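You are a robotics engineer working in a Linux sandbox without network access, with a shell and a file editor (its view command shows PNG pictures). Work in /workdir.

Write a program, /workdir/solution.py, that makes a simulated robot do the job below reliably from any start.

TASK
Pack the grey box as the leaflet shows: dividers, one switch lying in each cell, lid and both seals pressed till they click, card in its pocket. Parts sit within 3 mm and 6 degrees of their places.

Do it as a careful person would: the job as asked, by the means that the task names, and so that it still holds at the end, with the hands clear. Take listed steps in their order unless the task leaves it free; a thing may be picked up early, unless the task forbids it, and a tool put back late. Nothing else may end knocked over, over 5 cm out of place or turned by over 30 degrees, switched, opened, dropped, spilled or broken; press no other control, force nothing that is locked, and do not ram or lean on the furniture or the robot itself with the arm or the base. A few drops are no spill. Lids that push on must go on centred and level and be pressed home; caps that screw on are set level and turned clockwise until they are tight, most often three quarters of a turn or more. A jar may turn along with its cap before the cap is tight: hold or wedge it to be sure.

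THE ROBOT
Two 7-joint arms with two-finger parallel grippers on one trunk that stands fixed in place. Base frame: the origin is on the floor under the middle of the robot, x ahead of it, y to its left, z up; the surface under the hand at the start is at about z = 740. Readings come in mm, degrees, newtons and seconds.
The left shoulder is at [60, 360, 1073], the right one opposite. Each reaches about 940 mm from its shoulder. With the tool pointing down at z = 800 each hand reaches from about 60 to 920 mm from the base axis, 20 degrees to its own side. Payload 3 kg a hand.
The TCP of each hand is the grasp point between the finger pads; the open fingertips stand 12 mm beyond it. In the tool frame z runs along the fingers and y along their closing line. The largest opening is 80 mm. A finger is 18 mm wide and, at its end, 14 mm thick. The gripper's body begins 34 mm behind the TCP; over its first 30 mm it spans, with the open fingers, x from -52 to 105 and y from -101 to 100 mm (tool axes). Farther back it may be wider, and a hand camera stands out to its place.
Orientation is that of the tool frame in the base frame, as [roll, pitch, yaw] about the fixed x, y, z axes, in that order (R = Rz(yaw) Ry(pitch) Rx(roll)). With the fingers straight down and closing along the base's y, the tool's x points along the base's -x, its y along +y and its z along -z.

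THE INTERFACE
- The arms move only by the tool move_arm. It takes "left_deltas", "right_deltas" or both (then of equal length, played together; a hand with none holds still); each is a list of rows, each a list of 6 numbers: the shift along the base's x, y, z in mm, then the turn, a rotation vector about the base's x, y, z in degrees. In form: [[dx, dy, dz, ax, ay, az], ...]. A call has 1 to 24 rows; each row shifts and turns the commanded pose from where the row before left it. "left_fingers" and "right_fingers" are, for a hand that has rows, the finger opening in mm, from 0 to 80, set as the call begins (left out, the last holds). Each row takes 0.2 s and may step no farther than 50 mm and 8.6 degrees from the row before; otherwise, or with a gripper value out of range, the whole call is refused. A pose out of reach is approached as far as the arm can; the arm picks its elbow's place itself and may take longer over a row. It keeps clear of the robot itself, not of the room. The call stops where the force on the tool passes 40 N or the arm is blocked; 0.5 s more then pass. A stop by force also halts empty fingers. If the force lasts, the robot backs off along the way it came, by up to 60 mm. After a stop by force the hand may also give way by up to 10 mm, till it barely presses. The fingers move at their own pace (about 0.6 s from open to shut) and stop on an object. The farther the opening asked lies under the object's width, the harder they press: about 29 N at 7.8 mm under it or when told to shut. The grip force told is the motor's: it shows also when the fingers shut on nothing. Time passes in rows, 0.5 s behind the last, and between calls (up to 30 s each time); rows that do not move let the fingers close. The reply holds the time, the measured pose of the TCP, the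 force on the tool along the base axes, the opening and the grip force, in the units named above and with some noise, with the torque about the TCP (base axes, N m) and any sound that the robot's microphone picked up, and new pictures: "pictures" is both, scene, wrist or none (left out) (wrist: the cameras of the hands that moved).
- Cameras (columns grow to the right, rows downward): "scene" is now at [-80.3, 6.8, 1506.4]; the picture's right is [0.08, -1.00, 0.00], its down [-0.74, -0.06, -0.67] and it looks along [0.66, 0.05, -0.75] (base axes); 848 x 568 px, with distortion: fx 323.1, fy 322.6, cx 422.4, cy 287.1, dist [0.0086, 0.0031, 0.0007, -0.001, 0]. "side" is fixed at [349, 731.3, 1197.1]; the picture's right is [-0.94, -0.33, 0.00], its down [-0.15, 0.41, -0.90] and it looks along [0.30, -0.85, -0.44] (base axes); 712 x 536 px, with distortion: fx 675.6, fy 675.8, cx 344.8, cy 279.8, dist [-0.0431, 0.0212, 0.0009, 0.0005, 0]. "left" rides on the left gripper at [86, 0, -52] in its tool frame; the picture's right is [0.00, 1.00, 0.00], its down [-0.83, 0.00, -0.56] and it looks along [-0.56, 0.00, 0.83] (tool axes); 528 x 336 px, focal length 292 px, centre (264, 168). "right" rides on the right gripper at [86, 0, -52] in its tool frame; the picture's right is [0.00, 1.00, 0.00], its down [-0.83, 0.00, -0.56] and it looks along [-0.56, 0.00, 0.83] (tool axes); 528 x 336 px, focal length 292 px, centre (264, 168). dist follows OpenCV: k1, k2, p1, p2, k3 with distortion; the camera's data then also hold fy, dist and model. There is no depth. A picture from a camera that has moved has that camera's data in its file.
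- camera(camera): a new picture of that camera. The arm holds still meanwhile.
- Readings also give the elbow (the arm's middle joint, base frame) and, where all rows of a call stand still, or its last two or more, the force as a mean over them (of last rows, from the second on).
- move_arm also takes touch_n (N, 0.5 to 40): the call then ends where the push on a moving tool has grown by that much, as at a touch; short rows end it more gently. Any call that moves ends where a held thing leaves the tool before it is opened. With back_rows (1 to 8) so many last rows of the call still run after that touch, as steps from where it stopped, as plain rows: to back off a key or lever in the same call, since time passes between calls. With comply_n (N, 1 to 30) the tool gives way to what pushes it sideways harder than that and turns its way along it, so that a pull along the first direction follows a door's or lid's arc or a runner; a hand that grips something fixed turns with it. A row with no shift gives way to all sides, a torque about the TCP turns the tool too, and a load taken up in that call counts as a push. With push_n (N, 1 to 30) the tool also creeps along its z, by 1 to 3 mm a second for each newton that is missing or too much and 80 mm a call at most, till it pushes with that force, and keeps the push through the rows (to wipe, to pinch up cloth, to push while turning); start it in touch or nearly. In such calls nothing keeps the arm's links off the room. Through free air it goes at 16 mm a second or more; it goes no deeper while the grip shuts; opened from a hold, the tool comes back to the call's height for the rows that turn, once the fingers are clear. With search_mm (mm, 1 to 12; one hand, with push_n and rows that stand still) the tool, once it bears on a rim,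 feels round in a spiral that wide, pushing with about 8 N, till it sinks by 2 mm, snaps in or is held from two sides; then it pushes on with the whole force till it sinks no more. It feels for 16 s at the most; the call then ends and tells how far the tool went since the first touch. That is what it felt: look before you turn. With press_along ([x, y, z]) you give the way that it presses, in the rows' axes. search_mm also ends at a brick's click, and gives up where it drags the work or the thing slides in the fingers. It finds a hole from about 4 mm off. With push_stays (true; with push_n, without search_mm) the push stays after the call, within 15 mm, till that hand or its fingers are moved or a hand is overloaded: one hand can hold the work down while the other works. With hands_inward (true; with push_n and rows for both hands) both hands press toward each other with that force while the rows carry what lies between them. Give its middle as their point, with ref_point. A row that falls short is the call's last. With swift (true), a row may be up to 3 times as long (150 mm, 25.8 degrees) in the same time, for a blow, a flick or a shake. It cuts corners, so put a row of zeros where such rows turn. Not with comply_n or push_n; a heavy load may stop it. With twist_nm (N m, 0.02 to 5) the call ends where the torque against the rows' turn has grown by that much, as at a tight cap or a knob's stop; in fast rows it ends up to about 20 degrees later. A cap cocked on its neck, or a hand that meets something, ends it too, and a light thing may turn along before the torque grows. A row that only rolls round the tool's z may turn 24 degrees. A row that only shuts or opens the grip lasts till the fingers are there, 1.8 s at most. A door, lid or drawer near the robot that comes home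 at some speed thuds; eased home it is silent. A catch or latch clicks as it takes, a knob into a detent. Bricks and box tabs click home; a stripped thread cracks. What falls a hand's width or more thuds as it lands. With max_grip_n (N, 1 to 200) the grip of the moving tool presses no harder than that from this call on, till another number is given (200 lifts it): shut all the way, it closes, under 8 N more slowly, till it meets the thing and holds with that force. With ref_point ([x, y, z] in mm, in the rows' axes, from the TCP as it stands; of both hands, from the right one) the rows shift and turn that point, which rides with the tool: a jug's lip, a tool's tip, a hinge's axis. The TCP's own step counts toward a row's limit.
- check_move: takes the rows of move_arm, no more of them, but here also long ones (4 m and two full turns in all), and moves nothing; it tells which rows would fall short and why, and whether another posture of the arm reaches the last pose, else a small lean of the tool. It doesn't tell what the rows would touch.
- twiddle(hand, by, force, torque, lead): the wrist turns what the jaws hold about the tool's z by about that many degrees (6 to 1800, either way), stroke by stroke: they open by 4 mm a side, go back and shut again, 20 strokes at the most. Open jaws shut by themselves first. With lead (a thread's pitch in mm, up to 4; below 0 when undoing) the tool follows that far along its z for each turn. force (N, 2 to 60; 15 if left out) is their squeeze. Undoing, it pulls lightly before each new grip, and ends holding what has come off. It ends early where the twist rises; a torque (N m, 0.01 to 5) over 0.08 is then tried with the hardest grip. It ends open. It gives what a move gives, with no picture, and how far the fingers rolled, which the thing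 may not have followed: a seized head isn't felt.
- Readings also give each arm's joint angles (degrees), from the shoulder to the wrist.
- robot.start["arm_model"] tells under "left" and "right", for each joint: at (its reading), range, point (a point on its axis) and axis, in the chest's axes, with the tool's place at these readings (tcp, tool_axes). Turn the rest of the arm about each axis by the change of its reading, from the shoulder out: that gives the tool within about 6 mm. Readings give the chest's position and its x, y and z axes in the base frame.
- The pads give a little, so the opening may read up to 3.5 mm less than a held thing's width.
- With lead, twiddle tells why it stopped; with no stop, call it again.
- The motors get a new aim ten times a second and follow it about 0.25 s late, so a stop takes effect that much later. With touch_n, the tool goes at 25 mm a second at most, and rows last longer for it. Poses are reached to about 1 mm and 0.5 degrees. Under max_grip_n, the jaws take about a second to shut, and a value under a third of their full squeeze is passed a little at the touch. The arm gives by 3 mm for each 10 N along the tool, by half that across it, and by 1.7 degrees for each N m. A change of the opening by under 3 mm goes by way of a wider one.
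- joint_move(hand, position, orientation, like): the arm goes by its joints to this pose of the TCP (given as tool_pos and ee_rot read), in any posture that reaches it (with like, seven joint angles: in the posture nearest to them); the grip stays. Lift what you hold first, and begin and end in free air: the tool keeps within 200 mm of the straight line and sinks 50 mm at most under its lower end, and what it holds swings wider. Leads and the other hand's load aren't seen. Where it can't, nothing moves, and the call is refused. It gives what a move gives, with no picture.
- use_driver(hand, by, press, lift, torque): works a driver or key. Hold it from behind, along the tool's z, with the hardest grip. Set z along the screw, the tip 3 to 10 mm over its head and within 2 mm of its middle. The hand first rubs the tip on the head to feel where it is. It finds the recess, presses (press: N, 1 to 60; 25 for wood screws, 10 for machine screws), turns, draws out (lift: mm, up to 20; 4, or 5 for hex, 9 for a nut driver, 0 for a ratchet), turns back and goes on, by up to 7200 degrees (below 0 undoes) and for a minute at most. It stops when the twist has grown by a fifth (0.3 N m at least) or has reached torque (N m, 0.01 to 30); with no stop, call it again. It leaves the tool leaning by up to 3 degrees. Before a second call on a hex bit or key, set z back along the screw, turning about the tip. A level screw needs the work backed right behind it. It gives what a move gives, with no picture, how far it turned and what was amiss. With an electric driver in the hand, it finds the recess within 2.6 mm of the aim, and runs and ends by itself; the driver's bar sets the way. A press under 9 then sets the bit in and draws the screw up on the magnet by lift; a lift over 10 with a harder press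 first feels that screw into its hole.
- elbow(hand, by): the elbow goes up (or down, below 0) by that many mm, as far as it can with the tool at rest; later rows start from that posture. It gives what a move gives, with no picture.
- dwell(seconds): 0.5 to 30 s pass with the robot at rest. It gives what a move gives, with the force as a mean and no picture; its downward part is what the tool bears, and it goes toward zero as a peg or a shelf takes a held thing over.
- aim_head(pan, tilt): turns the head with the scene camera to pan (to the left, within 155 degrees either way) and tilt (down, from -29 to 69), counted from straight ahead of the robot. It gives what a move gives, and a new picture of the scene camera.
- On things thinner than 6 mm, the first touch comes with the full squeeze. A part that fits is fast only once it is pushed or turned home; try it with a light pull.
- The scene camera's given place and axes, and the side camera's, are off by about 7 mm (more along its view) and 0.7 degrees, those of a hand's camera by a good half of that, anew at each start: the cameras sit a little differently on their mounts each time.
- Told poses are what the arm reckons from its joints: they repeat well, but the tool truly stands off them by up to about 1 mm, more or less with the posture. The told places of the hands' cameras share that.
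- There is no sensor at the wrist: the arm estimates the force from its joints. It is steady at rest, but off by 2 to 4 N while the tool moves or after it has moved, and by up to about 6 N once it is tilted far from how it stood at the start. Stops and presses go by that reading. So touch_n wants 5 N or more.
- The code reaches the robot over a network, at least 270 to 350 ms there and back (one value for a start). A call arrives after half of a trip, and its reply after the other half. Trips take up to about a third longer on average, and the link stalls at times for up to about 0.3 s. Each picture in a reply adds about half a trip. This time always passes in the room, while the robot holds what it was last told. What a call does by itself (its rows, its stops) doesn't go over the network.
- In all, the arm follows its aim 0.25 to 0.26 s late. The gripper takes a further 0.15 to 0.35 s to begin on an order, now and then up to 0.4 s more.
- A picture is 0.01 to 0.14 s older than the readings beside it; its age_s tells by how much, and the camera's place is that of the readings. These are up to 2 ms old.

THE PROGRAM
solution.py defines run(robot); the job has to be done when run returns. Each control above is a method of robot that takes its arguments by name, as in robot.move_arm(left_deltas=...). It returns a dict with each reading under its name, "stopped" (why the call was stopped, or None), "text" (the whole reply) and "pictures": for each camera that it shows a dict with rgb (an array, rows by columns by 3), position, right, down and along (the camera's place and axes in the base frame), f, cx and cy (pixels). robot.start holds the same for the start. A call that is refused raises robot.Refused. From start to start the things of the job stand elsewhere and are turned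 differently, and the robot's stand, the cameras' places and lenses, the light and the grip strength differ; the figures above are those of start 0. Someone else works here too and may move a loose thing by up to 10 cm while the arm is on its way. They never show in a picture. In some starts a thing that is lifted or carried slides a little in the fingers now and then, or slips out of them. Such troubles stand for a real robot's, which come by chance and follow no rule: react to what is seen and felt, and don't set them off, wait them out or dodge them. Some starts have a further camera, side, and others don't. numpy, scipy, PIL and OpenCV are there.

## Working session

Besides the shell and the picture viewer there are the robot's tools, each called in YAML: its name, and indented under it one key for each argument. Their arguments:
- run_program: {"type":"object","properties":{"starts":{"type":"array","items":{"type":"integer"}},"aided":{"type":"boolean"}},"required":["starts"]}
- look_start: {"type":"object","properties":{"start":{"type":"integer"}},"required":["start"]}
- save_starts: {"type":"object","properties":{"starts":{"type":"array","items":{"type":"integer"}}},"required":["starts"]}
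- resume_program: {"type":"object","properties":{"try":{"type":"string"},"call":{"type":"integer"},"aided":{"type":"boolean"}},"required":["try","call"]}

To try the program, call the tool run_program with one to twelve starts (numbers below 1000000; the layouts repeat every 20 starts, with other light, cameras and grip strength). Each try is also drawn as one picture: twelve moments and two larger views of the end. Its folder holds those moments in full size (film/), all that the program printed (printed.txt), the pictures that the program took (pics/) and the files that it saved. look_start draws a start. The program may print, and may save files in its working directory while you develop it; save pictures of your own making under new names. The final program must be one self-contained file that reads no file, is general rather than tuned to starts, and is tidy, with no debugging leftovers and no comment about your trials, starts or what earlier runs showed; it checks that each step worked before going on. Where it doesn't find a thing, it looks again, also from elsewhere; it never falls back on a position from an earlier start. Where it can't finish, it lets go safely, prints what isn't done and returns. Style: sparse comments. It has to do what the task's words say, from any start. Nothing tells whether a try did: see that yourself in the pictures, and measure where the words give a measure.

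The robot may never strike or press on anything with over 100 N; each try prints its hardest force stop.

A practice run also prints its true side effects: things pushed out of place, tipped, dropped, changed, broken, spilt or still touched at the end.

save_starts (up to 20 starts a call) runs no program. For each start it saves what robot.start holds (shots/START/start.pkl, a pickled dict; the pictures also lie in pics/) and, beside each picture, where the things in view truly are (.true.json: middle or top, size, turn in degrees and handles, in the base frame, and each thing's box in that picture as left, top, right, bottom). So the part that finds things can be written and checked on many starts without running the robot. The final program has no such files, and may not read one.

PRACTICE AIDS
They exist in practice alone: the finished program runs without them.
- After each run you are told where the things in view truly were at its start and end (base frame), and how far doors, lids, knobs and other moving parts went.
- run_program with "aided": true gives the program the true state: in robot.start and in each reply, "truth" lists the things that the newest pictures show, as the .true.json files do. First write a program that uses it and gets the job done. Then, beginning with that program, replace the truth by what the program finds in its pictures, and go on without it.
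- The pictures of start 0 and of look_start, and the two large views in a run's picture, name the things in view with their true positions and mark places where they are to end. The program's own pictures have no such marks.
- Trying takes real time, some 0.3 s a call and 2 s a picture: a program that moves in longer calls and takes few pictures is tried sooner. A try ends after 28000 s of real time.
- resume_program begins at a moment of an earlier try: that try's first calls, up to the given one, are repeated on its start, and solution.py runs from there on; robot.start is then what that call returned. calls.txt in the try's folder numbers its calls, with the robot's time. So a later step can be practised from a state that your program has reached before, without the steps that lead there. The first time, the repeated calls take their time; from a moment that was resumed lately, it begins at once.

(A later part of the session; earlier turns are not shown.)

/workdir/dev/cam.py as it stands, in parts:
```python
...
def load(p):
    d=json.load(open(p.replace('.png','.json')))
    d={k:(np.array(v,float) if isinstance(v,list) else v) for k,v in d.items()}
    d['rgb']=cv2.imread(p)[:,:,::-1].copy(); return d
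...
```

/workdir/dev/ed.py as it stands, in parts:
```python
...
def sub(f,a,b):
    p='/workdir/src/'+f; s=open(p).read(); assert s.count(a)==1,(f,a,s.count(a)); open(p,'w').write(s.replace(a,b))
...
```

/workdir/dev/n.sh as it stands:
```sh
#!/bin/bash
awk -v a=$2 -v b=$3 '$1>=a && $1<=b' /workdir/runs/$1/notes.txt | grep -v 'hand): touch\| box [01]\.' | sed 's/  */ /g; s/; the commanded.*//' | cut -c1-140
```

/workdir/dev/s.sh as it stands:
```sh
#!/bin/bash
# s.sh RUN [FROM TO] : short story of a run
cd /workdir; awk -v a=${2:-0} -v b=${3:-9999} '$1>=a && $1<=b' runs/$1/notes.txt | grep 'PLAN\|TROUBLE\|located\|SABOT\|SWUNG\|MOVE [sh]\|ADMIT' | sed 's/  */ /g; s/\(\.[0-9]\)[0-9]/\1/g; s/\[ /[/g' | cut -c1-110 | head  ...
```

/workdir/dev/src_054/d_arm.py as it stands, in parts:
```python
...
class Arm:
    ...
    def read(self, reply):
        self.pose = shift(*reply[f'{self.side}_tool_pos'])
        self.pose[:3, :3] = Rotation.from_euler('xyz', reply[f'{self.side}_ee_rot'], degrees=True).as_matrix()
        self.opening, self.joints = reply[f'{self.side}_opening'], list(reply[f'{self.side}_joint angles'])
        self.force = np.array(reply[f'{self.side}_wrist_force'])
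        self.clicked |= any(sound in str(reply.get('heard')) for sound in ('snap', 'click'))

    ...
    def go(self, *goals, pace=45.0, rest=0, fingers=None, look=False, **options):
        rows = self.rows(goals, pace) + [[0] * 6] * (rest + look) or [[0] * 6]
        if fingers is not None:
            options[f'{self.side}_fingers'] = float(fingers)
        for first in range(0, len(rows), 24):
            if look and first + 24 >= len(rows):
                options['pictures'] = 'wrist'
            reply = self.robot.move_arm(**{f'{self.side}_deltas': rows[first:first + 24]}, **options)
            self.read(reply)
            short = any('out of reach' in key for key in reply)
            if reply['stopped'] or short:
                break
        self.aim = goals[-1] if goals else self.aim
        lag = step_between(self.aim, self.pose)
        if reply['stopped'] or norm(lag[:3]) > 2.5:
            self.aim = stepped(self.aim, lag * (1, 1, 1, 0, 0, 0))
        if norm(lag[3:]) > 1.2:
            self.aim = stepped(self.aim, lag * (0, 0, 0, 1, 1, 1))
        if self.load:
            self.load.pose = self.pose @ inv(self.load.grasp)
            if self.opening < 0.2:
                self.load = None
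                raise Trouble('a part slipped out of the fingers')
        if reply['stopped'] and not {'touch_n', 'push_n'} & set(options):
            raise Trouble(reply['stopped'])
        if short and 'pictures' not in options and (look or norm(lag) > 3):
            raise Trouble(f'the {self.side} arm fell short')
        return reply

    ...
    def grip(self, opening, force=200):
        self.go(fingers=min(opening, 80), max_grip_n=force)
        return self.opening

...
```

```bash
cd /workdir/dev; python3 score.py 055 | grep -v '  done' | cut -c1-190 | head -50; python3 - <<'E'
import pickle
L=pickle.load(open('/workdir/runs/055_start69/log.pkl','rb'))[0]
print([t for t in L[-1][2]['truth'] if 'finished' in t['name'] or 'grey' in t['name']][:2])
E
ls ../runs/055_start69 ../runs/055_start69/pics | head -20
```

```text
== 055_start60 313 calls
  switches x [ 0.2 -1.1 -1.4 -0.5  0.1 -0. ] y [-0.9  0.3 -1.6  0.1  0.  -0.1] yaw [1. 4. 1. 0. 1. 0.] tilt 0.0
  slide 143 finished switch [-0.  -0.3  0.5  4.4] z 79 ['pictures']
== 055_start61 339 calls
  switches x [0.7 0.2 0.4 1.6 1.2 0.5] y [ 1.3 -0.7  0.8 -0.4 -1.4  0.2] yaw [ 0.  0.  0. -1.  0.  0.] tilt 0.0
  slide 148 finished switch [-0.1 -0.6 -0.6  4.3] z 77 ['pictures']
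== 055_start62 318 calls
  switches x [-0.4 -0.7 -0.1 -0.4 -0.  -0.7] y [0.8 0.6 0.9 0.3 1.4 0.1] yaw [ 1.  2.  1. -0. -0. -0.] tilt 0.0
  slide 107 finished switch [ 0.5 -0.2  1.9  0.7] z 76 ['pictures']
  slide 125 finished switch [ 0.3  0.6  0.4 -5.2] z 78 ['pictures']
  slide 161 finished switch [ 0.4  0.   0.2 -2.8] z 76 ['pictures']
  slide 197 finished switch [-0.4 -0.6 -0.4 -3.7] z 77 ['pictures']
== 055_start63 302 calls
  switches x [-0.1  0.3 -0.4 -0.4 -0.1  0.3] y [-0.1 -0.4  0.3 -0.2  0.4  0.1] yaw [ 1. -0.  1. -0. -0.  1.] tilt 0.0
  slide 103 finished switch [-0.2  0.2  1.2 -3.4] z 78 ['pictures']
  slide 141 finished switch [-1.9  0.3  0.6 -0.5] z 89 []
== 055_start64 336 calls
  switches x [ 0.6 -0.7 -0.4  1.9 -0.   0.3] y [-0.3  0.1  0.3 -0.2  1.4 -0.4] yaw [-0. -0. -0. -1. -1. -0.] tilt 0.0
  slide 108 finished switch [-2.7 -0.2  7.8 19. ] z 47 []
  slide 110 finished switch [-0.5  0.7  0.2 -5.3] z 78 ['pictures']
  slide 112 finished switch [  0.2  -1.2  -0.6 -35. ] z 83 ['pictures']
  slide 185 finished switch [ 0.6  0.7  0.5 -3.3] z 91 []
  slide 204 finished switch [-0.7 -0.3 -0.7 -3.6] z 90 []
== 055_start65 365 calls
  switches x [-0.1 -0.3  0.5  0.5  0.8  0. ] y [-1.8 -1.2 -0.6 -1.2  0.2 -1.4] yaw [0. 1. 1. 0. 0. 1.] tilt 0.0
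== 055_start66 311 calls
  switches x [-1.5  0.2 -1.  -0.6 -0.1 -0.8] y [-0.7 -0.2  0.1 -0.2  0.6  0.2] yaw [ 1. -0. -0.  1.  2. -0.] tilt 0.0
  slide 189 finished switch [-0.1 -0.6  0.9  5.9] z 78 ['pictures']
  slide 207 finished switch [ 0.3  0.4 -0.2  2.8] z 90 []
== 055_start67 341 calls
  switches x [0.1 0.7 0.4 1.7 0.4 1.1] y [-0.1 -0.4 -0.2 -0.8 -0.7 -0.6] yaw [1. 1. 1. 0. 0. 0.] tilt 0.0
  slide 180 finished switch [ 0.5  0.7  0.6 -3. ] z 90 []
  slide 224 finished switch [ 0.1  0.4 -0.2  5.7] z 77 ['pictures']
== 055_start68 321 calls
  switches x [-1.   0.3  0.3 -0.3  0.   1.7] y [-0.2 -0.2  1.2 -0.2  0.2  0.2] yaw [1. 2. 1. 0. 0. 1.] tilt 0.0
  slide 53 short divider [-1.9 -0.2  0.6 -0.2] z 83 ['pictures']
  slide 125 finished switch [ 2.6  0.8 -0.1 -5.5] z 76 ['pictures']
  slide 143 finished switch [ 2.1 -0.   0.4 -0.2] z 76 ['pictures']
  slide 203 finished switch [0.9 2.6 0.8 2.1] z 76 ['pictures']
== 055_start69 362 calls
  switches x [-0.1  0.3 -0.7  0.9 -0.4  1.6] y [ 0.9  0.6  0.1 -1.6  0.3 -0.3] yaw [-0.  1.  1. -0. -0.  1.] tilt 0.0
  slide 139 finished switch [-3.4  1.   9.9 23. ] z 42 []
  slide 261 finished switch [-0.5  0.2  0.1  5.5] z 78 ['pictures']
  slide 51 short divider [-0.9  1.7 -0.1 -0.1] z 82 ['pictures']
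  slide 196 finished switch [ 0.5  0.8 -0.5 -2.5] z 76 ['pictures']
== 055_start73 316 calls
  switches x [ 1.   1.1 -0.1  1.1  0.8  0.8] y [-0.2 -0.3 -1.8  0.4 -2.5 -0.8] yaw [ 1.  0.  0. -1.  0.  0.] tilt 0.0
  slide 149 finished switch [-0.6  0.3  0.   4.3] z 77 ['pictures']
  slide 204 finished switch [-0.4 -1.3  0.5  4. ] z 79 ['pictures']
== 055_start75 333 calls
[{'name': 'grey returnable box', 'centre': [714.0, -45.0, 760.0], 'size': [236.0, 128.0, 40.0], 'yaw': -89.0, 'tilt': 0, 'foot_top_z': [740.0, 780.0]}, {'name': 'finished switch', 'centre': [748.0, 20.0, 755.0], 'size': [49.0, 43.0, 22.0], 'yaw': -89.0, 'tilt': 0, 'foot_top_z': [744.0, 766.0]}]
../runs/055_start69:
calls.txt
film
film.png
log.pkl
notes.txt
pics
printed.txt
solution.py
states.pkl

../runs/055_start69/pics:
000_left.json
000_left.png
000_right.json
000_right.png
000_scene.json
000_scene.png
000_side.json
000_side.png
```

```bash
cd /workdir/dev; cat > aud.py <<'E'
import sys,glob,re,numpy as np
for p in sorted(glob.glob(f'/workdir/runs/{sys.argv[1]}*')):
    N=[l for l in open(p+'/notes.txt') if 'ADMIT' in l]
    v=lambda l:np.array(l.split('[')[1].strip(']\n').split(),float)
    A=np.array([v(l) for l in N if 'switch' in l][-6:])
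    print(p[-9:],'d',np.hypot(A[:,0],A[:,1]).round(1),'yaw',abs(A[:,5]).max().round(1),'card',[v(l).round(1) for l in N if 'card' in l][-1:], 'drags',open(p+'/notes.txt').read().count('switch drag'))
E
python3 aud.py 055; cd ..; dev/s.sh 055_start69 60 160; dev/s.sh 055_start64 90 125; dev/n.sh 055_start64 104 114
```

```text
5_start60 d [0.9 1.6 1.1 0.7 1.2 1. ] yaw 3.4 card [array([ 0.3,  0.2, -0.6, -2.9,  0.2,  0.4])] drags 1
5_start61 d [0.7 1.3 0.5 1.7 0.6 0.8] yaw 0.4 card [array([ 0.4,  0.2, -1. , -3.1,  0.1,  0. ])] drags 2
5_start62 d [1.1 1.  0.8 1.2 1.4 1.4] yaw 1.3 card [array([-0.5,  0.3, -1.2, -3.3, -0. , -0. ])] drags 0
5_start63 d [0.6 0.2 0.9 0.8 1.1 1.2] yaw 1.3 card [array([-0.3, -0. , -1.2, -3.8, -0. , -0. ])] drags 0
5_start64 d [1.1 0.5 0.8 1.5 1.5 0.4] yaw 0.8 card [array([-0.6,  0. , -1.1, -3.9, -0.1, -0.1])] drags 1
5_start65 d [0.7 0.9 0.7 0.5 0.7 1. ] yaw 0.7 card [array([ 0.5,  0.3, -0.8, -2.8,  0.1, -0.1])] drags 2
5_start66 d [0.8 1.4 1.2 1.  1.6 0.5] yaw 1.7 card [array([ 0.4,  0.2, -0.8, -3.5,  0.1, -0.1])] drags 1
5_start67 d [0.8 0.5 0.7 0.7 0.3 1.2] yaw 1.3 card [array([-0.4,  0.3, -1.2, -3.2, -0. , -0.1])] drags 2
5_start68 d [0.8 0.4 1.2 0.1 1.6 1. ] yaw 1.5 card [array([-0.6,  0.1, -1.1, -3.8, -0. , -0. ])] drags 0
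5_start69 d [0.4 0.8 0.9 1.1 0.5 1. ] yaw 1.6 card [array([ 0.5, -0.1, -0.8, -3.9,  0.2,  0.2])] drags 1
5_start73 d [1.  1.2 0.6 1.2 0.8 0.5] yaw 1.0 card [array([ 0.1,  0.1, -1. , -2.9,  0.1,  0.3])] drags 1
5_start75 d [1.1 0.9 1.1 0.9 1.7 0.4] yaw 3.3 card [array([ 0.4,  0.2, -1.1, -3.4,  0.1,  0. ])] drags 0
67 ADMIT short divider [0.0 -0.3 -0.0 0.1 -0. 0.0]
67 PLAN long divider pack 2.4 right [601.4 -148.4 -89.9] [0. 0. 0.] hold 3 180.0 0.0
74 TROUBLE a part slipped out of the fingers
77 located long divider 1.2 0.9 [102.3 -116.9 2.8 -0.0 -0.2 180. ]
77 PLAN long divider pack 2.4 right [602.8 -148.0 -89.8] [0. 0. 0.] hold 3 180.0 0.0
102 ADMIT long divider [-0. 0.1 0.2 0.0 -0. -0. ]
102 PLAN switch pack 5.6 left [663.7 241.2 -5.7] [-64.3 28.2 0. ] hold 7.4 0.0 0.0
111 TROUBLE a part slipped out of the fingers
114 located switch 1.2 0.8 [-285.8 -44.3 0.1 -1.1 0.1 84.4]
114 PLAN switch pack 5.6 left [674.3 241.4 -5.2] [-64.3 28.2 0. ] hold 7.4 0.0 0.0
132 ADMIT switch [-1. 0.8 -0.1 -0.0 0.0 0.2]
132 PLAN switch set down 20.4 left [832.7 118.3 20.2] [600. -20. 0.3] hold 7.4 180.0 30.0
140 MOVE set down 13.0 left [600. -20. 740. 0. 0. 0.3]
141 SWUNG 0.9 12 [-1.5 0.1 1.7 -0.0 15.6 0.0]
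146 PLAN switch pack 5.2 right [600.2 -20.5 0.1] [64.3 28.2 0. ] hold 7.4 0.0 0.0
151 TROUBLE a switch is not where it was
154 located switch 1 0.9 [-24.6 -120.1 0.5 0.2 -0.1 89.9]
154 PLAN switch pack 5.2 right [599.4 -20.7 0.2] [64.3 28.2 0. ] hold 7.4 0.0 0.0
90 ADMIT long divider [-0.0 -0.0 0.0 0.0 0.0 -0.0]
90 PLAN switch pack 2.1 left [486.5 84.4 -20.9] [0. 28.2 0. ] hold 7.4 0.0 0.0
98 TROUBLE the fingers missed a switch
101 located switch 1.1 0.8 [-268.3 -57.9 0.0 0.2 0.6 63.2]
101 PLAN switch pack 2.2 left [644.8 93.7 -168.0] [-64.3 28.2 0. ] hold 7.4 0.0 0.0
110 SWUNG 0.7 150 [3.8 0.0 3.1 0.2 -21.6 -0.1]
111 MOVE set down 6.8 left [450. 55. 740. -0. -0. -179.6]
117 PLAN switch pack 2.0 left [449.0 54.8 -179.6] [0. 28.2 0. ] hold 7.4 0.0 0.0
107 grip 7.00 [ 0.3 -0.9 2.1]
109 MOVE pack 1.11 left [-64.33 28.25 4. 0. 0. 0. ]
110 held switch 0.38 148 [-0.65 -0.43 0.08 0.02 -0.75 -0.08] 6.60
110 SWUNG 0.76 150 [ 3.81 0.08 3.15 0.27 -21.62 -0.16]
111 MOVE set down 6.89 left [ 450. 55. 740. -0. -0. -179.61]
112 held switch 0.82 148 [ 0.12 -0.11 0.24 0.37 1.02 0.01] 6.60
```

```bash
cd /workdir/dev; python3 - <<'E'
from ed import *
sub('d_arm.py',"self.go(fingers=min(opening, 80), max_grip_n=force)","self.go(fingers=opening, max_grip_n=force)")
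sub('d_arm.py',"= float(fingers)","= float(np.clip(fingers, 0, 80))")
E
cd ..; ./build.sh dev/logger.py
```

```text
1895 solution.py
```

run_program:
  starts: [70,71,72,74,76,77,78,79,35,36,37,89]
  aided: true

```text
start 70: the program ran to its end; ended at 1042 s after 446 calls; force stops 0; side effects: none; picture: runs/056_start70/film.png
truly, at the start (base frame, mm): grey returnable box middle [578.0, -8.0, 760.0], turned -93.0 degrees; short divider middle [419.0, -98.0, 759.0], turned -90.0 degrees; short divider middle [385.0, -98.0, 759.0], turned -90.0 degrees; long divider middle [453.0, -98.0, 759.0], turned -90.0 degrees; finished switch middle [521.0, 268.0, 751.0], turned 15.0 degrees; finished switch middle [518.0, 175.0, 751.0], turned 6.0 degrees; finished switch middle [606.0, 267.0, 751.0], turned -4.0 degrees; finished switch middle [598.0, 197.0, 751.0], turned -9.0 degrees; finished switch middle [768.0, 299.0, 751.0], turned -92.0 degrees; finished switch middle [707.0, 78.0, 751.0], turned 93.0 degrees; pink kanban card middle [350.0, -98.0, 768.0], turned -90.0 degrees; yellow box lid middle [392.0, 153.0, 753.0], turned -87.0 degrees; red push seal middle [300.0, -81.0, 752.0], turned 121.0 degrees; red push seal middle [349.0, -221.0, 752.0], turned 104.0 degrees; white glide track middle [588.0, 373.0, 759.0], turned -90.0 degrees; small yellow bin middle [438.0, 378.0, 761.0], turned 3.0 degrees
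truly, at the end (base frame, mm): grey returnable box middle [579.0, -4.0, 760.0], turned -91.0 degrees; short divider middle [585.0, 28.0, 760.0], turned 179.0 degrees; short divider middle [584.0, -36.0, 760.0], turned 179.0 degrees; long divider middle [584.0, -4.0, 760.0], turned -91.0 degrees; finished switch middle [613.0, -4.0, 755.0], turned -92.0 degrees; finished switch middle [612.0, -69.0, 755.0], turned -90.0 degrees; finished switch middle [614.0, 60.0, 755.0], turned -91.0 degrees; finished switch middle [557.0, 61.0, 755.0], turned -91.0 degrees; finished switch middle [556.0, -5.0, 755.0], turned -90.0 degrees; finished switch middle [554.0, -68.0, 755.0], turned -90.0 degrees; pink kanban card middle [350.0, -98.0, 768.0], turned -90.0 degrees; yellow box lid middle [590.0, -8.0, 793.0], turned -75.0 degrees; red push seal middle [300.0, -81.0, 752.0], turned 121.0 degrees; red push seal middle [349.0, -221.0, 752.0], turned 104.0 degrees; short blue post middle [432.0, 522.0, 775.0], turned -90.0 degrees; leaflet middle [850.0, -27.0, 873.0], turned -88.0 degrees
truly, parts that move: first cover tip slides from 0 (shut) to 4 (open) mm: 0 at the start, 0 to 0 on the way, 0 at the end
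249 a part is wedged in the box; 272 a part is wedged in the box; 295 a part is wedged in the box; 318 a part is wedged in the box; 341 a part is wedged in the box; 364 a part is wedged in the box; 388 a part is wedged in the box; 411 a part is wedged in the box; 434 a part is wedged in the box
cpu 85 s, calls 447

start 71: the program ran to its end; ended at 766 s after 288 calls; force stops 0; side effects: pk long is still touched; picture: runs/056_start71/film.png
truly, at the start (base frame, mm): grey returnable box middle [556.0, 56.0, 760.0], turned -91.0 degrees; short divider middle [419.0, -48.0, 759.0], turned -90.0 degrees; short divider middle [385.0, -48.0, 759.0], turned -90.0 degrees; long divider middle [453.0, -48.0, 759.0], turned -90.0 degrees; finished switch middle [581.0, 306.0, 751.0], turned -14.0 degrees; finished switch middle [730.0, 339.0, 751.0], turned -84.0 degrees; finished switch middle [693.0, 131.0, 751.0], turned 178.0 degrees; finished switch middle [512.0, 236.0, 751.0], turned -4.0 degrees; finished switch middle [661.0, 306.0, 751.0], turned -10.0 degrees; finished switch middle [683.0, 217.0, 751.0], turned -29.0 degrees; pink kanban card middle [350.0, -48.0, 768.0], turned -90.0 degrees; yellow box lid middle [394.0, 215.0, 753.0], turned -93.0 degrees; red push seal middle [522.0, -201.0, 752.0], turned 168.0 degrees; red push seal middle [518.0, -154.0, 752.0], turned -137.0 degrees; white glide track middle [588.0, 423.0, 759.0], turned -90.0 degrees; grey pipe rail middle [586.0, 500.0, 760.0], turned 0.0 degrees
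truly, at the end (base frame, mm): grey returnable box middle [557.0, 55.0, 760.0], turned -91.0 degrees; short divider middle [441.0, -28.0, 752.0], turned -90.0 degrees; short divider middle [562.0, 24.0, 760.0], turned 179.0 degrees; long divider middle [474.0, 185.0, 776.0], turned 89.0 degrees; finished switch middle [581.0, 306.0, 751.0], turned -14.0 degrees; finished switch middle [730.0, 339.0, 751.0], turned -84.0 degrees; finished switch middle [693.0, 131.0, 751.0], turned 178.0 degrees; finished switch middle [512.0, 236.0, 751.0], turned -4.0 degrees; finished switch middle [661.0, 306.0, 751.0], turned -10.0 degrees; finished switch middle [683.0, 217.0, 751.0], turned -29.0 degrees; pink kanban card middle [350.0, -48.0, 768.0], turned -90.0 degrees; yellow box lid middle [394.0, 215.0, 753.0], turned -93.0 degrees; red push seal middle [522.0, -201.0, 752.0], turned 168.0 degrees; red push seal middle [518.0, -154.0, 752.0], turned -137.0 degrees; small yellow bin middle [438.0, 428.0, 761.0], turned 3.0 degrees; white glide track middle [588.0, 423.0, 759.0], turned -90.0 degrees
truly, parts that move: first cover tip slides from 0 (shut) to 4 (open) mm: 0 at the start, 0 to 0 on the way, 0 at the end; second cover tip slides from 0 (shut) to 4 (open) mm: 0 at the start, 0 to 0 on the way, 0 at the end
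24 a part slipped out of the fingers; 64 the fingers missed a short divider; 87 a short divider is not where it was; 125 a divider may have swung in the fingers, where t; 149 a divider may have swung in the fingers, where t; 172 a divider may have swung in the fingers, where t; 196 a divider may have swung in the fingers, where t; 220 a divider may have swung in the fingers, where t; 244 a divider may have swung in the fingers, where t; 270 a divider may have swung in the fingers, where t
cpu 127 s, calls 289

start 72: the program ran to its end; ended at 711 s after 325 calls; force stops 0; side effects: none; picture: runs/056_start72/film.png
truly, at the start (base frame, mm): grey returnable box middle [552.0, -6.0, 760.0], turned -87.0 degrees; short divider middle [419.0, -98.0, 759.0], turned -90.0 degrees; short divider middle [385.0, -98.0, 759.0], turned -90.0 degrees; long divider middle [453.0, -98.0, 759.0], turned -90.0 degrees; finished switch middle [514.0, 276.0, 751.0], turned -9.0 degrees; finished switch middle [698.0, 68.0, 751.0], turned -71.0 degrees; finished switch middle [602.0, 258.0, 751.0], turned 24.0 degrees; finished switch middle [524.0, 203.0, 751.0], turned -12.0 degrees; finished switch middle [691.0, 156.0, 751.0], turned -114.0 degrees; finished switch middle [669.0, -186.0, 751.0], turned -86.0 degrees; pink kanban card middle [350.0, -98.0, 768.0], turned -90.0 degrees; yellow box lid middle [389.0, 145.0, 753.0], turned -96.0 degrees; red push seal middle [528.0, -203.0, 752.0], turned 6.0 degrees; red push seal middle [444.0, -231.0, 752.0], turned 31.0 degrees; white glide track middle [588.0, 373.0, 759.0], turned -90.0 degrees; leaflet middle [854.0, 17.0, 873.0], turned -91.0 degrees
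truly, at the end (base frame, mm): grey returnable box middle [553.0, -6.0, 760.0], turned -86.0 degrees; short divider middle [557.0, 26.0, 760.0], turned -176.0 degrees; short divider middle [561.0, -37.0, 760.0], turned -177.0 degrees; long divider middle [559.0, -6.0, 760.0], turned -86.0 degrees; finished switch middle [587.0, -3.0, 755.0], turned -87.0 degrees; finished switch middle [531.0, -8.0, 755.0], turned -86.0 degrees; finished switch middle [590.0, -68.0, 755.0], turned -86.0 degrees; finished switch middle [583.0, 61.0, 755.0], turned -86.0 degrees; finished switch middle [526.0, 57.0, 755.0], turned -86.0 degrees; finished switch middle [534.0, -72.0, 755.0], turned -86.0 degrees; pink kanban card middle [495.0, -9.0, 769.0], turned -86.0 degrees; yellow box lid middle [559.0, -6.0, 786.0], turned -86.0 degrees; red push seal middle [566.0, -115.0, 778.0], turned 128.0 degrees; red push seal middle [552.0, 104.0, 778.0], turned 4.0 degrees; short blue post middle [432.0, 522.0, 775.0], turned -90.0 degrees; long cream post middle [432.0, 460.0, 787.0], turned -90.0 degrees
truly, parts that move: first cover tip slides from 0 (shut) to 4 (open) mm: 0 at the start, 0 to 0 on the way, 0 at the end; second cover tip slides from 0 (shut) to 4 (open) mm: 0 at the start, 0 to 0 on the way, 0 at the end
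230 the fingers missed a lid
cpu 62 s, calls 326

start 74: the program ran to its end; ended at 765 s after 374 calls; force stops 0; side effects: none; picture: runs/056_start74/film.png
truly, at the start (base frame, mm): grey returnable box middle [500.0, 6.0, 760.0], turned -90.0 degrees; short divider middle [369.0, -98.0, 759.0], turned -90.0 degrees; short divider middle [335.0, -98.0, 759.0], turned -90.0 degrees; long divider middle [403.0, -98.0, 759.0], turned -90.0 degrees; finished switch middle [462.0, 239.0, 751.0], turned 124.0 degrees; finished switch middle [323.0, 33.0, 751.0], turned 122.0 degrees; finished switch middle [463.0, 164.0, 751.0], turned 175.0 degrees; finished switch middle [729.0, 248.0, 751.0], turned 27.0 degrees; finished switch middle [610.0, 284.0, 751.0], turned 146.0 degrees; finished switch middle [547.0, 179.0, 751.0], turned 59.0 degrees; pink kanban card middle [300.0, -98.0, 768.0], turned -90.0 degrees; yellow box lid middle [326.0, 203.0, 753.0], turned 92.0 degrees; red push seal middle [590.0, -14.0, 752.0], turned 28.0 degrees; red push seal middle [658.0, 32.0, 752.0], turned -73.0 degrees; white glide track middle [538.0, 373.0, 759.0], turned -90.0 degrees; grey pipe rail middle [536.0, 450.0, 760.0], turned 0.0 degrees
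truly, at the end (base frame, mm): grey returnable box middle [497.0, 9.0, 760.0], turned -90.0 degrees; short divider middle [503.0, -23.0, 760.0], turned 180.0 degrees; short divider middle [504.0, 41.0, 760.0], turned 0.0 degrees; long divider middle [503.0, 9.0, 760.0], turned -90.0 degrees; finished switch middle [475.0, 74.0, 755.0], turned -90.0 degrees; finished switch middle [531.0, -56.0, 755.0], turned -90.0 degrees; finished switch middle [532.0, 72.0, 755.0], turned -89.0 degrees; finished switch middle [475.0, 9.0, 755.0], turned -90.0 degrees; finished switch middle [475.0, -56.0, 755.0], turned -88.0 degrees; finished switch middle [531.0, 8.0, 755.0], turned -90.0 degrees; pink kanban card middle [439.0, 10.0, 769.0], turned -90.0 degrees; yellow box lid middle [503.0, 9.0, 786.0], turned 90.0 degrees; red push seal middle [503.0, -101.0, 778.0], turned 177.0 degrees; red push seal middle [504.0, 119.0, 778.0], turned -104.0 degrees; short blue post middle [382.0, 522.0, 775.0], turned -90.0 degrees; first cover tip middle [540.0, -478.0, 758.0], slid to 0.0 (shut 0.0, open 4.0)
truly, parts that move: first cover tip slides from 0 (shut) to 4 (open) mm: 0 at the start, 0 to 0 on the way, 0 at the end
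64 a divider may have swung in the fingers, where th
cpu 69 s, calls 375

start 76: the program ran to its end; ended at 704 s after 319 calls; force stops 0; side effects: none; picture: runs/056_start76/film.png
truly, at the start (base frame, mm): grey returnable box middle [664.0, -96.0, 760.0], turned -90.0 degrees; short divider middle [519.0, -198.0, 759.0], turned -90.0 degrees; short divider middle [485.0, -198.0, 759.0], turned -90.0 degrees; long divider middle [553.0, -198.0, 759.0], turned -90.0 degrees; finished switch middle [838.0, 236.0, 751.0], turned 6.0 degrees; finished switch middle [785.0, -27.0, 751.0], turned 59.0 degrees; finished switch middle [662.0, 189.0, 751.0], turned -81.0 degrees; finished switch middle [678.0, 90.0, 751.0], turned -24.0 degrees; finished switch middle [744.0, 163.0, 751.0], turned 89.0 degrees; finished switch middle [758.0, 80.0, 751.0], turned -16.0 degrees; pink kanban card middle [450.0, -198.0, 768.0], turned -90.0 degrees; yellow box lid middle [514.0, 53.0, 753.0], turned -91.0 degrees; red push seal middle [798.0, -129.0, 752.0], turned -67.0 degrees; red push seal middle [577.0, -94.0, 752.0], turned 120.0 degrees; long cream post middle [532.0, 360.0, 787.0], turned -90.0 degrees; small yellow bin middle [538.0, 278.0, 761.0], turned 3.0 degrees
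truly, at the end (base frame, mm): grey returnable box middle [664.0, -96.0, 760.0], turned -89.0 degrees; short divider middle [669.0, -64.0, 760.0], turned -179.0 degrees; short divider middle [671.0, -128.0, 760.0], turned -179.0 degrees; long divider middle [669.0, -96.0, 760.0], turned -89.0 degrees; finished switch middle [642.0, -97.0, 755.0], turned -87.0 degrees; finished switch middle [643.0, -161.0, 755.0], turned -87.0 degrees; finished switch middle [699.0, -161.0, 755.0], turned -88.0 degrees; finished switch middle [696.0, -31.0, 755.0], turned -89.0 degrees; finished switch middle [641.0, -33.0, 755.0], turned -88.0 degrees; finished switch middle [697.0, -96.0, 755.0], turned -89.0 degrees; pink kanban card middle [605.0, -98.0, 769.0], turned -88.0 degrees; yellow box lid middle [670.0, -96.0, 786.0], turned -89.0 degrees; red push seal middle [672.0, -206.0, 778.0], turned -57.0 degrees; red push seal middle [667.0, 14.0, 778.0], turned 151.0 degrees; short blue post middle [532.0, 598.0, 775.0], turned -90.0 degrees; green sign middle [456.0, 510.0, 766.0], turned -90.0 degrees
truly, parts that move: first cover tip slides from 0 (shut) to 4 (open) mm: 0 at the start, 0 to 0 on the way, 0 at the end
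96 a switch is not where it was
cpu 57 s, calls 320

start 77: the program ran to its end; ended at 685 s after 311 calls; force stops 0; side effects: none; picture: runs/056_start77/film.png
truly, at the start (base frame, mm): grey returnable box middle [664.0, -46.0, 760.0], turned -90.0 degrees; short divider middle [519.0, -148.0, 759.0], turned -90.0 degrees; short divider middle [485.0, -148.0, 759.0], turned -90.0 degrees; long divider middle [553.0, -148.0, 759.0], turned -90.0 degrees; finished switch middle [616.0, 223.0, 751.0], turned 94.0 degrees; finished switch middle [795.0, -91.0, 751.0], turned -154.0 degrees; finished switch middle [680.0, 191.0, 751.0], turned 0.0 degrees; finished switch middle [661.0, 116.0, 751.0], turned -157.0 degrees; finished switch middle [799.0, 227.0, 751.0], turned 172.0 degrees; finished switch middle [796.0, 78.0, 751.0], turned 21.0 degrees; pink kanban card middle [450.0, -148.0, 768.0], turned -90.0 degrees; yellow box lid middle [504.0, 122.0, 753.0], turned -88.0 degrees; red push seal middle [682.0, -267.0, 752.0], turned -42.0 degrees; red push seal middle [461.0, -47.0, 752.0], turned -99.0 degrees; steel pipe clip middle [460.0, 328.0, 753.0], turned -97.0 degrees; small yellow bin middle [538.0, 328.0, 761.0], turned 3.0 degrees
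truly, at the end (base frame, mm): grey returnable box middle [665.0, -45.0, 760.0], turned -90.0 degrees; short divider middle [671.0, -77.0, 760.0], turned 180.0 degrees; short divider middle [671.0, -13.0, 760.0], turned 180.0 degrees; long divider middle [671.0, -45.0, 760.0], turned -90.0 degrees; finished switch middle [643.0, -44.0, 755.0], turned -90.0 degrees; finished switch middle [698.0, -110.0, 755.0], turned -90.0 degrees; finished switch middle [699.0, -46.0, 755.0], turned -91.0 degrees; finished switch middle [700.0, 19.0, 755.0], turned -90.0 degrees; finished switch middle [643.0, 19.0, 755.0], turned -90.0 degrees; finished switch middle [642.0, -109.0, 755.0], turned -91.0 degrees; pink kanban card middle [607.0, -45.0, 769.0], turned -90.0 degrees; yellow box lid middle [671.0, -45.0, 786.0], turned -90.0 degrees; red push seal middle [670.0, -155.0, 778.0], turned 108.0 degrees; red push seal middle [671.0, 65.0, 778.0], turned 109.0 degrees; green sign middle [456.0, 560.0, 766.0], turned -90.0 degrees; short blue post middle [532.0, 472.0, 775.0], turned -90.0 degrees
truly, parts that move: first cover tip slides from 0 (shut) to 4 (open) mm: 0 at the start, 0 to 0 on the way, 0 at the end

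cpu 43 s, calls 312

start 78: the program ran to its end; ended at 677 s after 320 calls; force stops 0; side effects: none; picture: runs/056_start78/film.png
truly, at the start (base frame, mm): grey returnable box middle [514.0, -146.0, 760.0], turned -90.0 degrees; short divider middle [369.0, -248.0, 759.0], turned -90.0 degrees; short divider middle [335.0, -248.0, 759.0], turned -90.0 degrees; long divider middle [403.0, -248.0, 759.0], turned -90.0 degrees; finished switch middle [490.0, 100.0, 751.0], turned -133.0 degrees; finished switch middle [603.0, -330.0, 751.0], turned -179.0 degrees; finished switch middle [606.0, 96.0, 751.0], turned 57.0 degrees; finished switch middle [514.0, 30.0, 751.0], turned -2.0 degrees; finished switch middle [716.0, 118.0, 751.0], turned 80.0 degrees; finished switch middle [631.0, -101.0, 751.0], turned -110.0 degrees; pink kanban card middle [300.0, -248.0, 768.0], turned -90.0 degrees; yellow box lid middle [356.0, 26.0, 753.0], turned -95.0 degrees; red push seal middle [381.0, -131.0, 752.0], turned -175.0 degrees; red push seal middle [480.0, -376.0, 752.0], turned 9.0 degrees; second cover tip middle [540.0, -564.0, 758.0], slid to 0.0 (shut 0.0, open 4.0); fourth cover tip middle [620.0, -564.0, 758.0], slid to 0.0 (shut 0.0, open 4.0)
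truly, at the end (base frame, mm): grey returnable box middle [511.0, -146.0, 760.0], turned -90.0 degrees; short divider middle [517.0, -114.0, 760.0], turned 0.0 degrees; short divider middle [517.0, -178.0, 760.0], turned 0.0 degrees; long divider middle [517.0, -146.0, 760.0], turned -90.0 degrees; finished switch middle [546.0, -82.0, 755.0], turned -90.0 degrees; finished switch middle [546.0, -210.0, 755.0], turned -89.0 degrees; finished switch middle [488.0, -147.0, 755.0], turned -90.0 degrees; finished switch middle [545.0, -147.0, 755.0], turned -89.0 degrees; finished switch middle [490.0, -210.0, 755.0], turned -90.0 degrees; finished switch middle [489.0, -82.0, 755.0], turned -89.0 degrees; pink kanban card middle [453.0, -146.0, 769.0], turned -90.0 degrees; yellow box lid middle [517.0, -146.0, 786.0], turned -90.0 degrees; red push seal middle [517.0, -36.0, 778.0], turned -114.0 degrees; red push seal middle [517.0, -256.0, 778.0], turned 9.0 degrees; second cover tip middle [540.0, -564.0, 758.0], slid to 0.0 (shut 0.0, open 4.0); short blue post middle [382.0, 548.0, 775.0], turned -90.0 degrees
truly, parts that move: second cover tip slides from 0 (shut) to 4 (open) mm: 0 at the start, 0 to 0 on the way, 0 at the end; fourth cover tip slides from 0 (shut) to 4 (open) mm: 0 at the start, 0 to 0 on the way, 0 at the end; first cover tip slides from 0 (shut) to 4 (open) mm: 0 at the start, 0 to 0 on the way, 0 at the end

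cpu 46 s, calls 321

start 79: the program ran to its end; ended at 679 s after 323 calls; force stops 0; side effects: none; picture: runs/056_start79/film.png
truly, at the start (base frame, mm): grey returnable box middle [725.0, -158.0, 760.0], turned -79.0 degrees; short divider middle [519.0, -248.0, 759.0], turned -90.0 degrees; short divider middle [485.0, -248.0, 759.0], turned -90.0 degrees; long divider middle [553.0, -248.0, 759.0], turned -90.0 degrees; finished switch middle [616.0, 95.0, 751.0], turned -4.0 degrees; finished switch middle [617.0, 15.0, 751.0], turned -2.0 degrees; finished switch middle [694.0, 86.0, 751.0], turned 1.0 degrees; finished switch middle [706.0, 13.0, 751.0], turned -1.0 degrees; finished switch middle [843.0, 179.0, 751.0], turned 94.0 degrees; finished switch middle [780.0, 107.0, 751.0], turned 81.0 degrees; pink kanban card middle [450.0, -248.0, 768.0], turned -90.0 degrees; yellow box lid middle [499.0, 20.0, 753.0], turned -90.0 degrees; red push seal middle [474.0, -134.0, 752.0], turned -110.0 degrees; red push seal middle [639.0, -335.0, 752.0], turned 140.0 degrees; long cream post middle [532.0, 310.0, 787.0], turned -90.0 degrees; steel pipe clip middle [460.0, 228.0, 753.0], turned -97.0 degrees
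truly, at the end (base frame, mm): grey returnable box middle [726.0, -156.0, 760.0], turned -79.0 degrees; short divider middle [738.0, -187.0, 760.0], turned -169.0 degrees; short divider middle [726.0, -124.0, 760.0], turned -169.0 degrees; long divider middle [732.0, -155.0, 760.0], turned -79.0 degrees; finished switch middle [771.0, -213.0, 755.0], turned -78.0 degrees; finished switch middle [746.0, -87.0, 755.0], turned -78.0 degrees; finished switch middle [716.0, -224.0, 755.0], turned -78.0 degrees; finished switch middle [759.0, -150.0, 755.0], turned -78.0 degrees; finished switch middle [704.0, -161.0, 755.0], turned -78.0 degrees; finished switch middle [693.0, -97.0, 755.0], turned -78.0 degrees; pink kanban card middle [669.0, -168.0, 769.0], turned -79.0 degrees; yellow box lid middle [732.0, -155.0, 786.0], turned -79.0 degrees; red push seal middle [711.0, -47.0, 778.0], turned 53.0 degrees; red push seal middle [752.0, -263.0, 778.0], turned -180.0 degrees; short blue post middle [532.0, 548.0, 775.0], turned -90.0 degrees; black pipe saddle middle [460.0, 554.0, 762.0], turned -84.0 degrees
truly, parts that move: second cover tip slides from 0 (shut) to 4 (open) mm: 0 at the start, 0 to 0 on the way, 0 at the end
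210 the fingers missed a switch
cpu 63 s, calls 324

start 35: the program ran to its end; ended at 754 s after 342 calls; force stops 0; side effects: none; picture: runs/056_start35/film.png
truly, at the start (base frame, mm): grey returnable box middle [609.0, -39.0, 760.0], turned -88.0 degrees; short divider middle [469.0, -148.0, 759.0], turned -90.0 degrees; short divider middle [435.0, -148.0, 759.0], turned -90.0 degrees; long divider middle [503.0, -148.0, 759.0], turned -90.0 degrees; finished switch middle [595.0, 221.0, 751.0], turned 19.0 degrees; finished switch middle [887.0, 221.0, 751.0], turned -24.0 degrees; finished switch middle [634.0, 128.0, 751.0], turned -20.0 degrees; finished switch middle [722.0, -3.0, 751.0], turned 69.0 degrees; finished switch middle [761.0, 248.0, 751.0], turned 74.0 degrees; finished switch middle [716.0, 134.0, 751.0], turned 19.0 degrees; pink kanban card middle [400.0, -148.0, 768.0], turned -90.0 degrees; yellow box lid middle [451.0, 100.0, 753.0], turned -87.0 degrees; red push seal middle [746.0, -78.0, 752.0], turned -49.0 degrees; red push seal middle [649.0, -261.0, 752.0], turned -176.0 degrees; small yellow bin middle [488.0, 328.0, 761.0], turned 3.0 degrees; steel pipe clip middle [410.0, 328.0, 753.0], turned -97.0 degrees
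truly, at the end (base frame, mm): grey returnable box middle [611.0, -39.0, 760.0], turned -89.0 degrees; short divider middle [618.0, -71.0, 760.0], turned -179.0 degrees; short divider middle [616.0, -7.0, 760.0], turned -179.0 degrees; long divider middle [616.0, -39.0, 760.0], turned -89.0 degrees; finished switch middle [645.0, -38.0, 755.0], turned -88.0 degrees; finished switch middle [591.0, -104.0, 755.0], turned -86.0 degrees; finished switch middle [647.0, -103.0, 755.0], turned -87.0 degrees; finished switch middle [589.0, -40.0, 755.0], turned -88.0 degrees; finished switch middle [586.0, 25.0, 755.0], turned -89.0 degrees; finished switch middle [643.0, 26.0, 755.0], turned -88.0 degrees; pink kanban card middle [553.0, -41.0, 769.0], turned -89.0 degrees; yellow box lid middle [617.0, -39.0, 786.0], turned -89.0 degrees; red push seal middle [619.0, -149.0, 778.0], turned -18.0 degrees; red push seal middle [614.0, 71.0, 778.0], turned -145.0 degrees; short blue post middle [482.0, 472.0, 775.0], turned -90.0 degrees; short blue post middle [482.0, 648.0, 775.0], turned -90.0 degrees
truly, parts that move: first cover tip slides from 0 (shut) to 4 (open) mm: 0 at the start, 0 to 0 on the way, 0 at the end; second cover tip slides from 0 (shut) to 4 (open) mm: 0 at the start, 0 to 0 on the way, 0 at the end

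cpu 62 s, calls 343

start 36: the program ran to its end; ended at 706 s after 322 calls; force stops 0; side effects: none; picture: runs/056_start36/film.png
truly, at the start (base frame, mm): grey returnable box middle [664.0, -96.0, 760.0], turned -90.0 degrees; short divider middle [519.0, -198.0, 759.0], turned -90.0 degrees; short divider middle [485.0, -198.0, 759.0], turned -90.0 degrees; long divider middle [553.0, -198.0, 759.0], turned -90.0 degrees; finished switch middle [838.0, 236.0, 751.0], turned 6.0 degrees; finished switch middle [785.0, -27.0, 751.0], turned 59.0 degrees; finished switch middle [662.0, 189.0, 751.0], turned -81.0 degrees; finished switch middle [678.0, 90.0, 751.0], turned -24.0 degrees; finished switch middle [744.0, 163.0, 751.0], turned 89.0 degrees; finished switch middle [758.0, 80.0, 751.0], turned -16.0 degrees; pink kanban card middle [450.0, -198.0, 768.0], turned -90.0 degrees; yellow box lid middle [514.0, 53.0, 753.0], turned -91.0 degrees; red push seal middle [798.0, -129.0, 752.0], turned -67.0 degrees; red push seal middle [577.0, -94.0, 752.0], turned 120.0 degrees; long cream post middle [532.0, 360.0, 787.0], turned -90.0 degrees; small yellow bin middle [538.0, 278.0, 761.0], turned 3.0 degrees
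truly, at the end (base frame, mm): grey returnable box middle [665.0, -95.0, 760.0], turned -90.0 degrees; short divider middle [671.0, -63.0, 760.0], turned -180.0 degrees; short divider middle [671.0, -127.0, 760.0], turned -180.0 degrees; long divider middle [671.0, -95.0, 760.0], turned -90.0 degrees; finished switch middle [642.0, -159.0, 755.0], turned -89.0 degrees; finished switch middle [699.0, -159.0, 755.0], turned -89.0 degrees; finished switch middle [700.0, -30.0, 755.0], turned -86.0 degrees; finished switch middle [642.0, -31.0, 755.0], turned -90.0 degrees; finished switch middle [641.0, -95.0, 755.0], turned -89.0 degrees; finished switch middle [699.0, -95.0, 755.0], turned -89.0 degrees; pink kanban card middle [607.0, -96.0, 769.0], turned -89.0 degrees; yellow box lid middle [671.0, -95.0, 786.0], turned -90.0 degrees; red push seal middle [670.0, 15.0, 778.0], turned -25.0 degrees; red push seal middle [672.0, -205.0, 778.0], turned 120.0 degrees; short blue post middle [532.0, 598.0, 775.0], turned -90.0 degrees; green sign middle [456.0, 510.0, 766.0], turned -90.0 degrees
truly, parts that move: first cover tip slides from 0 (shut) to 4 (open) mm: 0 at the start, 0 to 0 on the way, 0 at the end
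161 a part slipped out of the fingers; 191 a part slipped out of the fingers
cpu 71 s, calls 323

start 37: the program ran to its end; ended at 666 s after 319 calls; force stops 0; side effects: none; picture: runs/056_start37/film.png
truly, at the start (base frame, mm): grey returnable box middle [664.0, -46.0, 760.0], turned -90.0 degrees; short divider middle [519.0, -148.0, 759.0], turned -90.0 degrees; short divider middle [485.0, -148.0, 759.0], turned -90.0 degrees; long divider middle [553.0, -148.0, 759.0], turned -90.0 degrees; finished switch middle [615.0, 223.0, 751.0], turned 94.0 degrees; finished switch middle [795.0, -91.0, 751.0], turned -154.0 degrees; finished switch middle [680.0, 192.0, 751.0], turned 0.0 degrees; finished switch middle [661.0, 116.0, 751.0], turned -157.0 degrees; finished switch middle [799.0, 227.0, 751.0], turned 172.0 degrees; finished switch middle [796.0, 79.0, 751.0], turned 21.0 degrees; pink kanban card middle [450.0, -148.0, 768.0], turned -90.0 degrees; yellow box lid middle [504.0, 122.0, 753.0], turned -87.0 degrees; red push seal middle [682.0, -266.0, 752.0], turned -42.0 degrees; red push seal middle [461.0, -47.0, 752.0], turned -99.0 degrees; small yellow bin middle [538.0, 328.0, 761.0], turned 3.0 degrees; steel pipe clip middle [460.0, 328.0, 753.0], turned -97.0 degrees
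truly, at the end (base frame, mm): grey returnable box middle [665.0, -47.0, 760.0], turned -89.0 degrees; short divider middle [671.0, -15.0, 760.0], turned -179.0 degrees; short divider middle [672.0, -79.0, 760.0], turned -179.0 degrees; long divider middle [671.0, -47.0, 760.0], turned -89.0 degrees; finished switch middle [643.0, -48.0, 755.0], turned -89.0 degrees; finished switch middle [699.0, -111.0, 755.0], turned -89.0 degrees; finished switch middle [699.0, -46.0, 755.0], turned -89.0 degrees; finished switch middle [698.0, 18.0, 755.0], turned -89.0 degrees; finished switch middle [641.0, 17.0, 755.0], turned -89.0 degrees; finished switch middle [644.0, -111.0, 755.0], turned -89.0 degrees; pink kanban card middle [607.0, -48.0, 769.0], turned -89.0 degrees; yellow box lid middle [671.0, -47.0, 786.0], turned -89.0 degrees; red push seal middle [673.0, -157.0, 778.0], turned 107.0 degrees; red push seal middle [670.0, 63.0, 778.0], turned -129.0 degrees; green sign middle [456.0, 560.0, 766.0], turned -90.0 degrees; short blue post middle [532.0, 472.0, 775.0], turned -90.0 degrees
truly, parts that move: first cover tip slides from 0 (shut) to 4 (open) mm: 0 at the start, 0 to 0 on the way, 0 at the end

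cpu 44 s, calls 320

start 89: the program ran to its end; ended at 846 s after 385 calls; force stops 0; side effects: none; picture: runs/056_start89/film.png
truly, at the start (base frame, mm): grey returnable box middle [714.0, -46.0, 760.0], turned -90.0 degrees; short divider middle [569.0, -148.0, 759.0], turned -90.0 degrees; short divider middle [535.0, -148.0, 759.0], turned -90.0 degrees; long divider middle [603.0, -148.0, 759.0], turned -90.0 degrees; finished switch middle [664.0, 240.0, 751.0], turned -6.0 degrees; finished switch middle [833.0, 118.0, 751.0], turned 20.0 degrees; finished switch middle [825.0, 193.0, 751.0], turned 25.0 degrees; finished switch middle [739.0, 224.0, 751.0], turned 33.0 degrees; finished switch middle [732.0, 153.0, 751.0], turned -2.0 degrees; finished switch middle [827.0, -18.0, 751.0], turned -85.0 degrees; pink kanban card middle [500.0, -148.0, 768.0], turned -90.0 degrees; yellow box lid middle [544.0, 126.0, 753.0], turned -89.0 degrees; red push seal middle [521.0, -291.0, 752.0], turned -174.0 degrees; red push seal middle [857.0, -76.0, 752.0], turned 116.0 degrees; white glide track middle [738.0, 323.0, 759.0], turned -90.0 degrees; small yellow bin middle [588.0, 328.0, 761.0], turned 3.0 degrees
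truly, at the end (base frame, mm): grey returnable box middle [715.0, -44.0, 760.0], turned -90.0 degrees; short divider middle [721.0, -12.0, 760.0], turned -180.0 degrees; short divider middle [722.0, -76.0, 760.0], turned -180.0 degrees; long divider middle [721.0, -45.0, 760.0], turned -90.0 degrees; finished switch middle [749.0, 20.0, 755.0], turned -89.0 degrees; finished switch middle [749.0, -109.0, 755.0], turned -89.0 degrees; finished switch middle [693.0, -108.0, 755.0], turned -90.0 degrees; finished switch middle [692.0, -45.0, 755.0], turned -89.0 degrees; finished switch middle [694.0, 20.0, 755.0], turned -89.0 degrees; finished switch middle [750.0, -46.0, 755.0], turned -89.0 degrees; pink kanban card middle [657.0, -45.0, 769.0], turned -90.0 degrees; yellow box lid middle [721.0, -44.0, 786.0], turned -90.0 degrees; red push seal middle [722.0, -154.0, 778.0], turned -143.0 degrees; red push seal middle [721.0, 66.0, 778.0], turned 121.0 degrees; green sign middle [506.0, 560.0, 766.0], turned -90.0 degrees; short blue post middle [582.0, 648.0, 775.0], turned -90.0 degrees
truly, parts that move: first cover tip slides from 0 (shut) to 4 (open) mm: 0 at the start, 0 to 0 on the way, 0 at the end; second cover tip slides from 0 (shut) to 4 (open) mm: 0 at the start, 0 to 0 on the way, 0 at the end
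227 a part slipped out of the fingers; 239 a part slipped out of the fingers; 340 a seal is not where it was
cpu 99 s, calls 386
```

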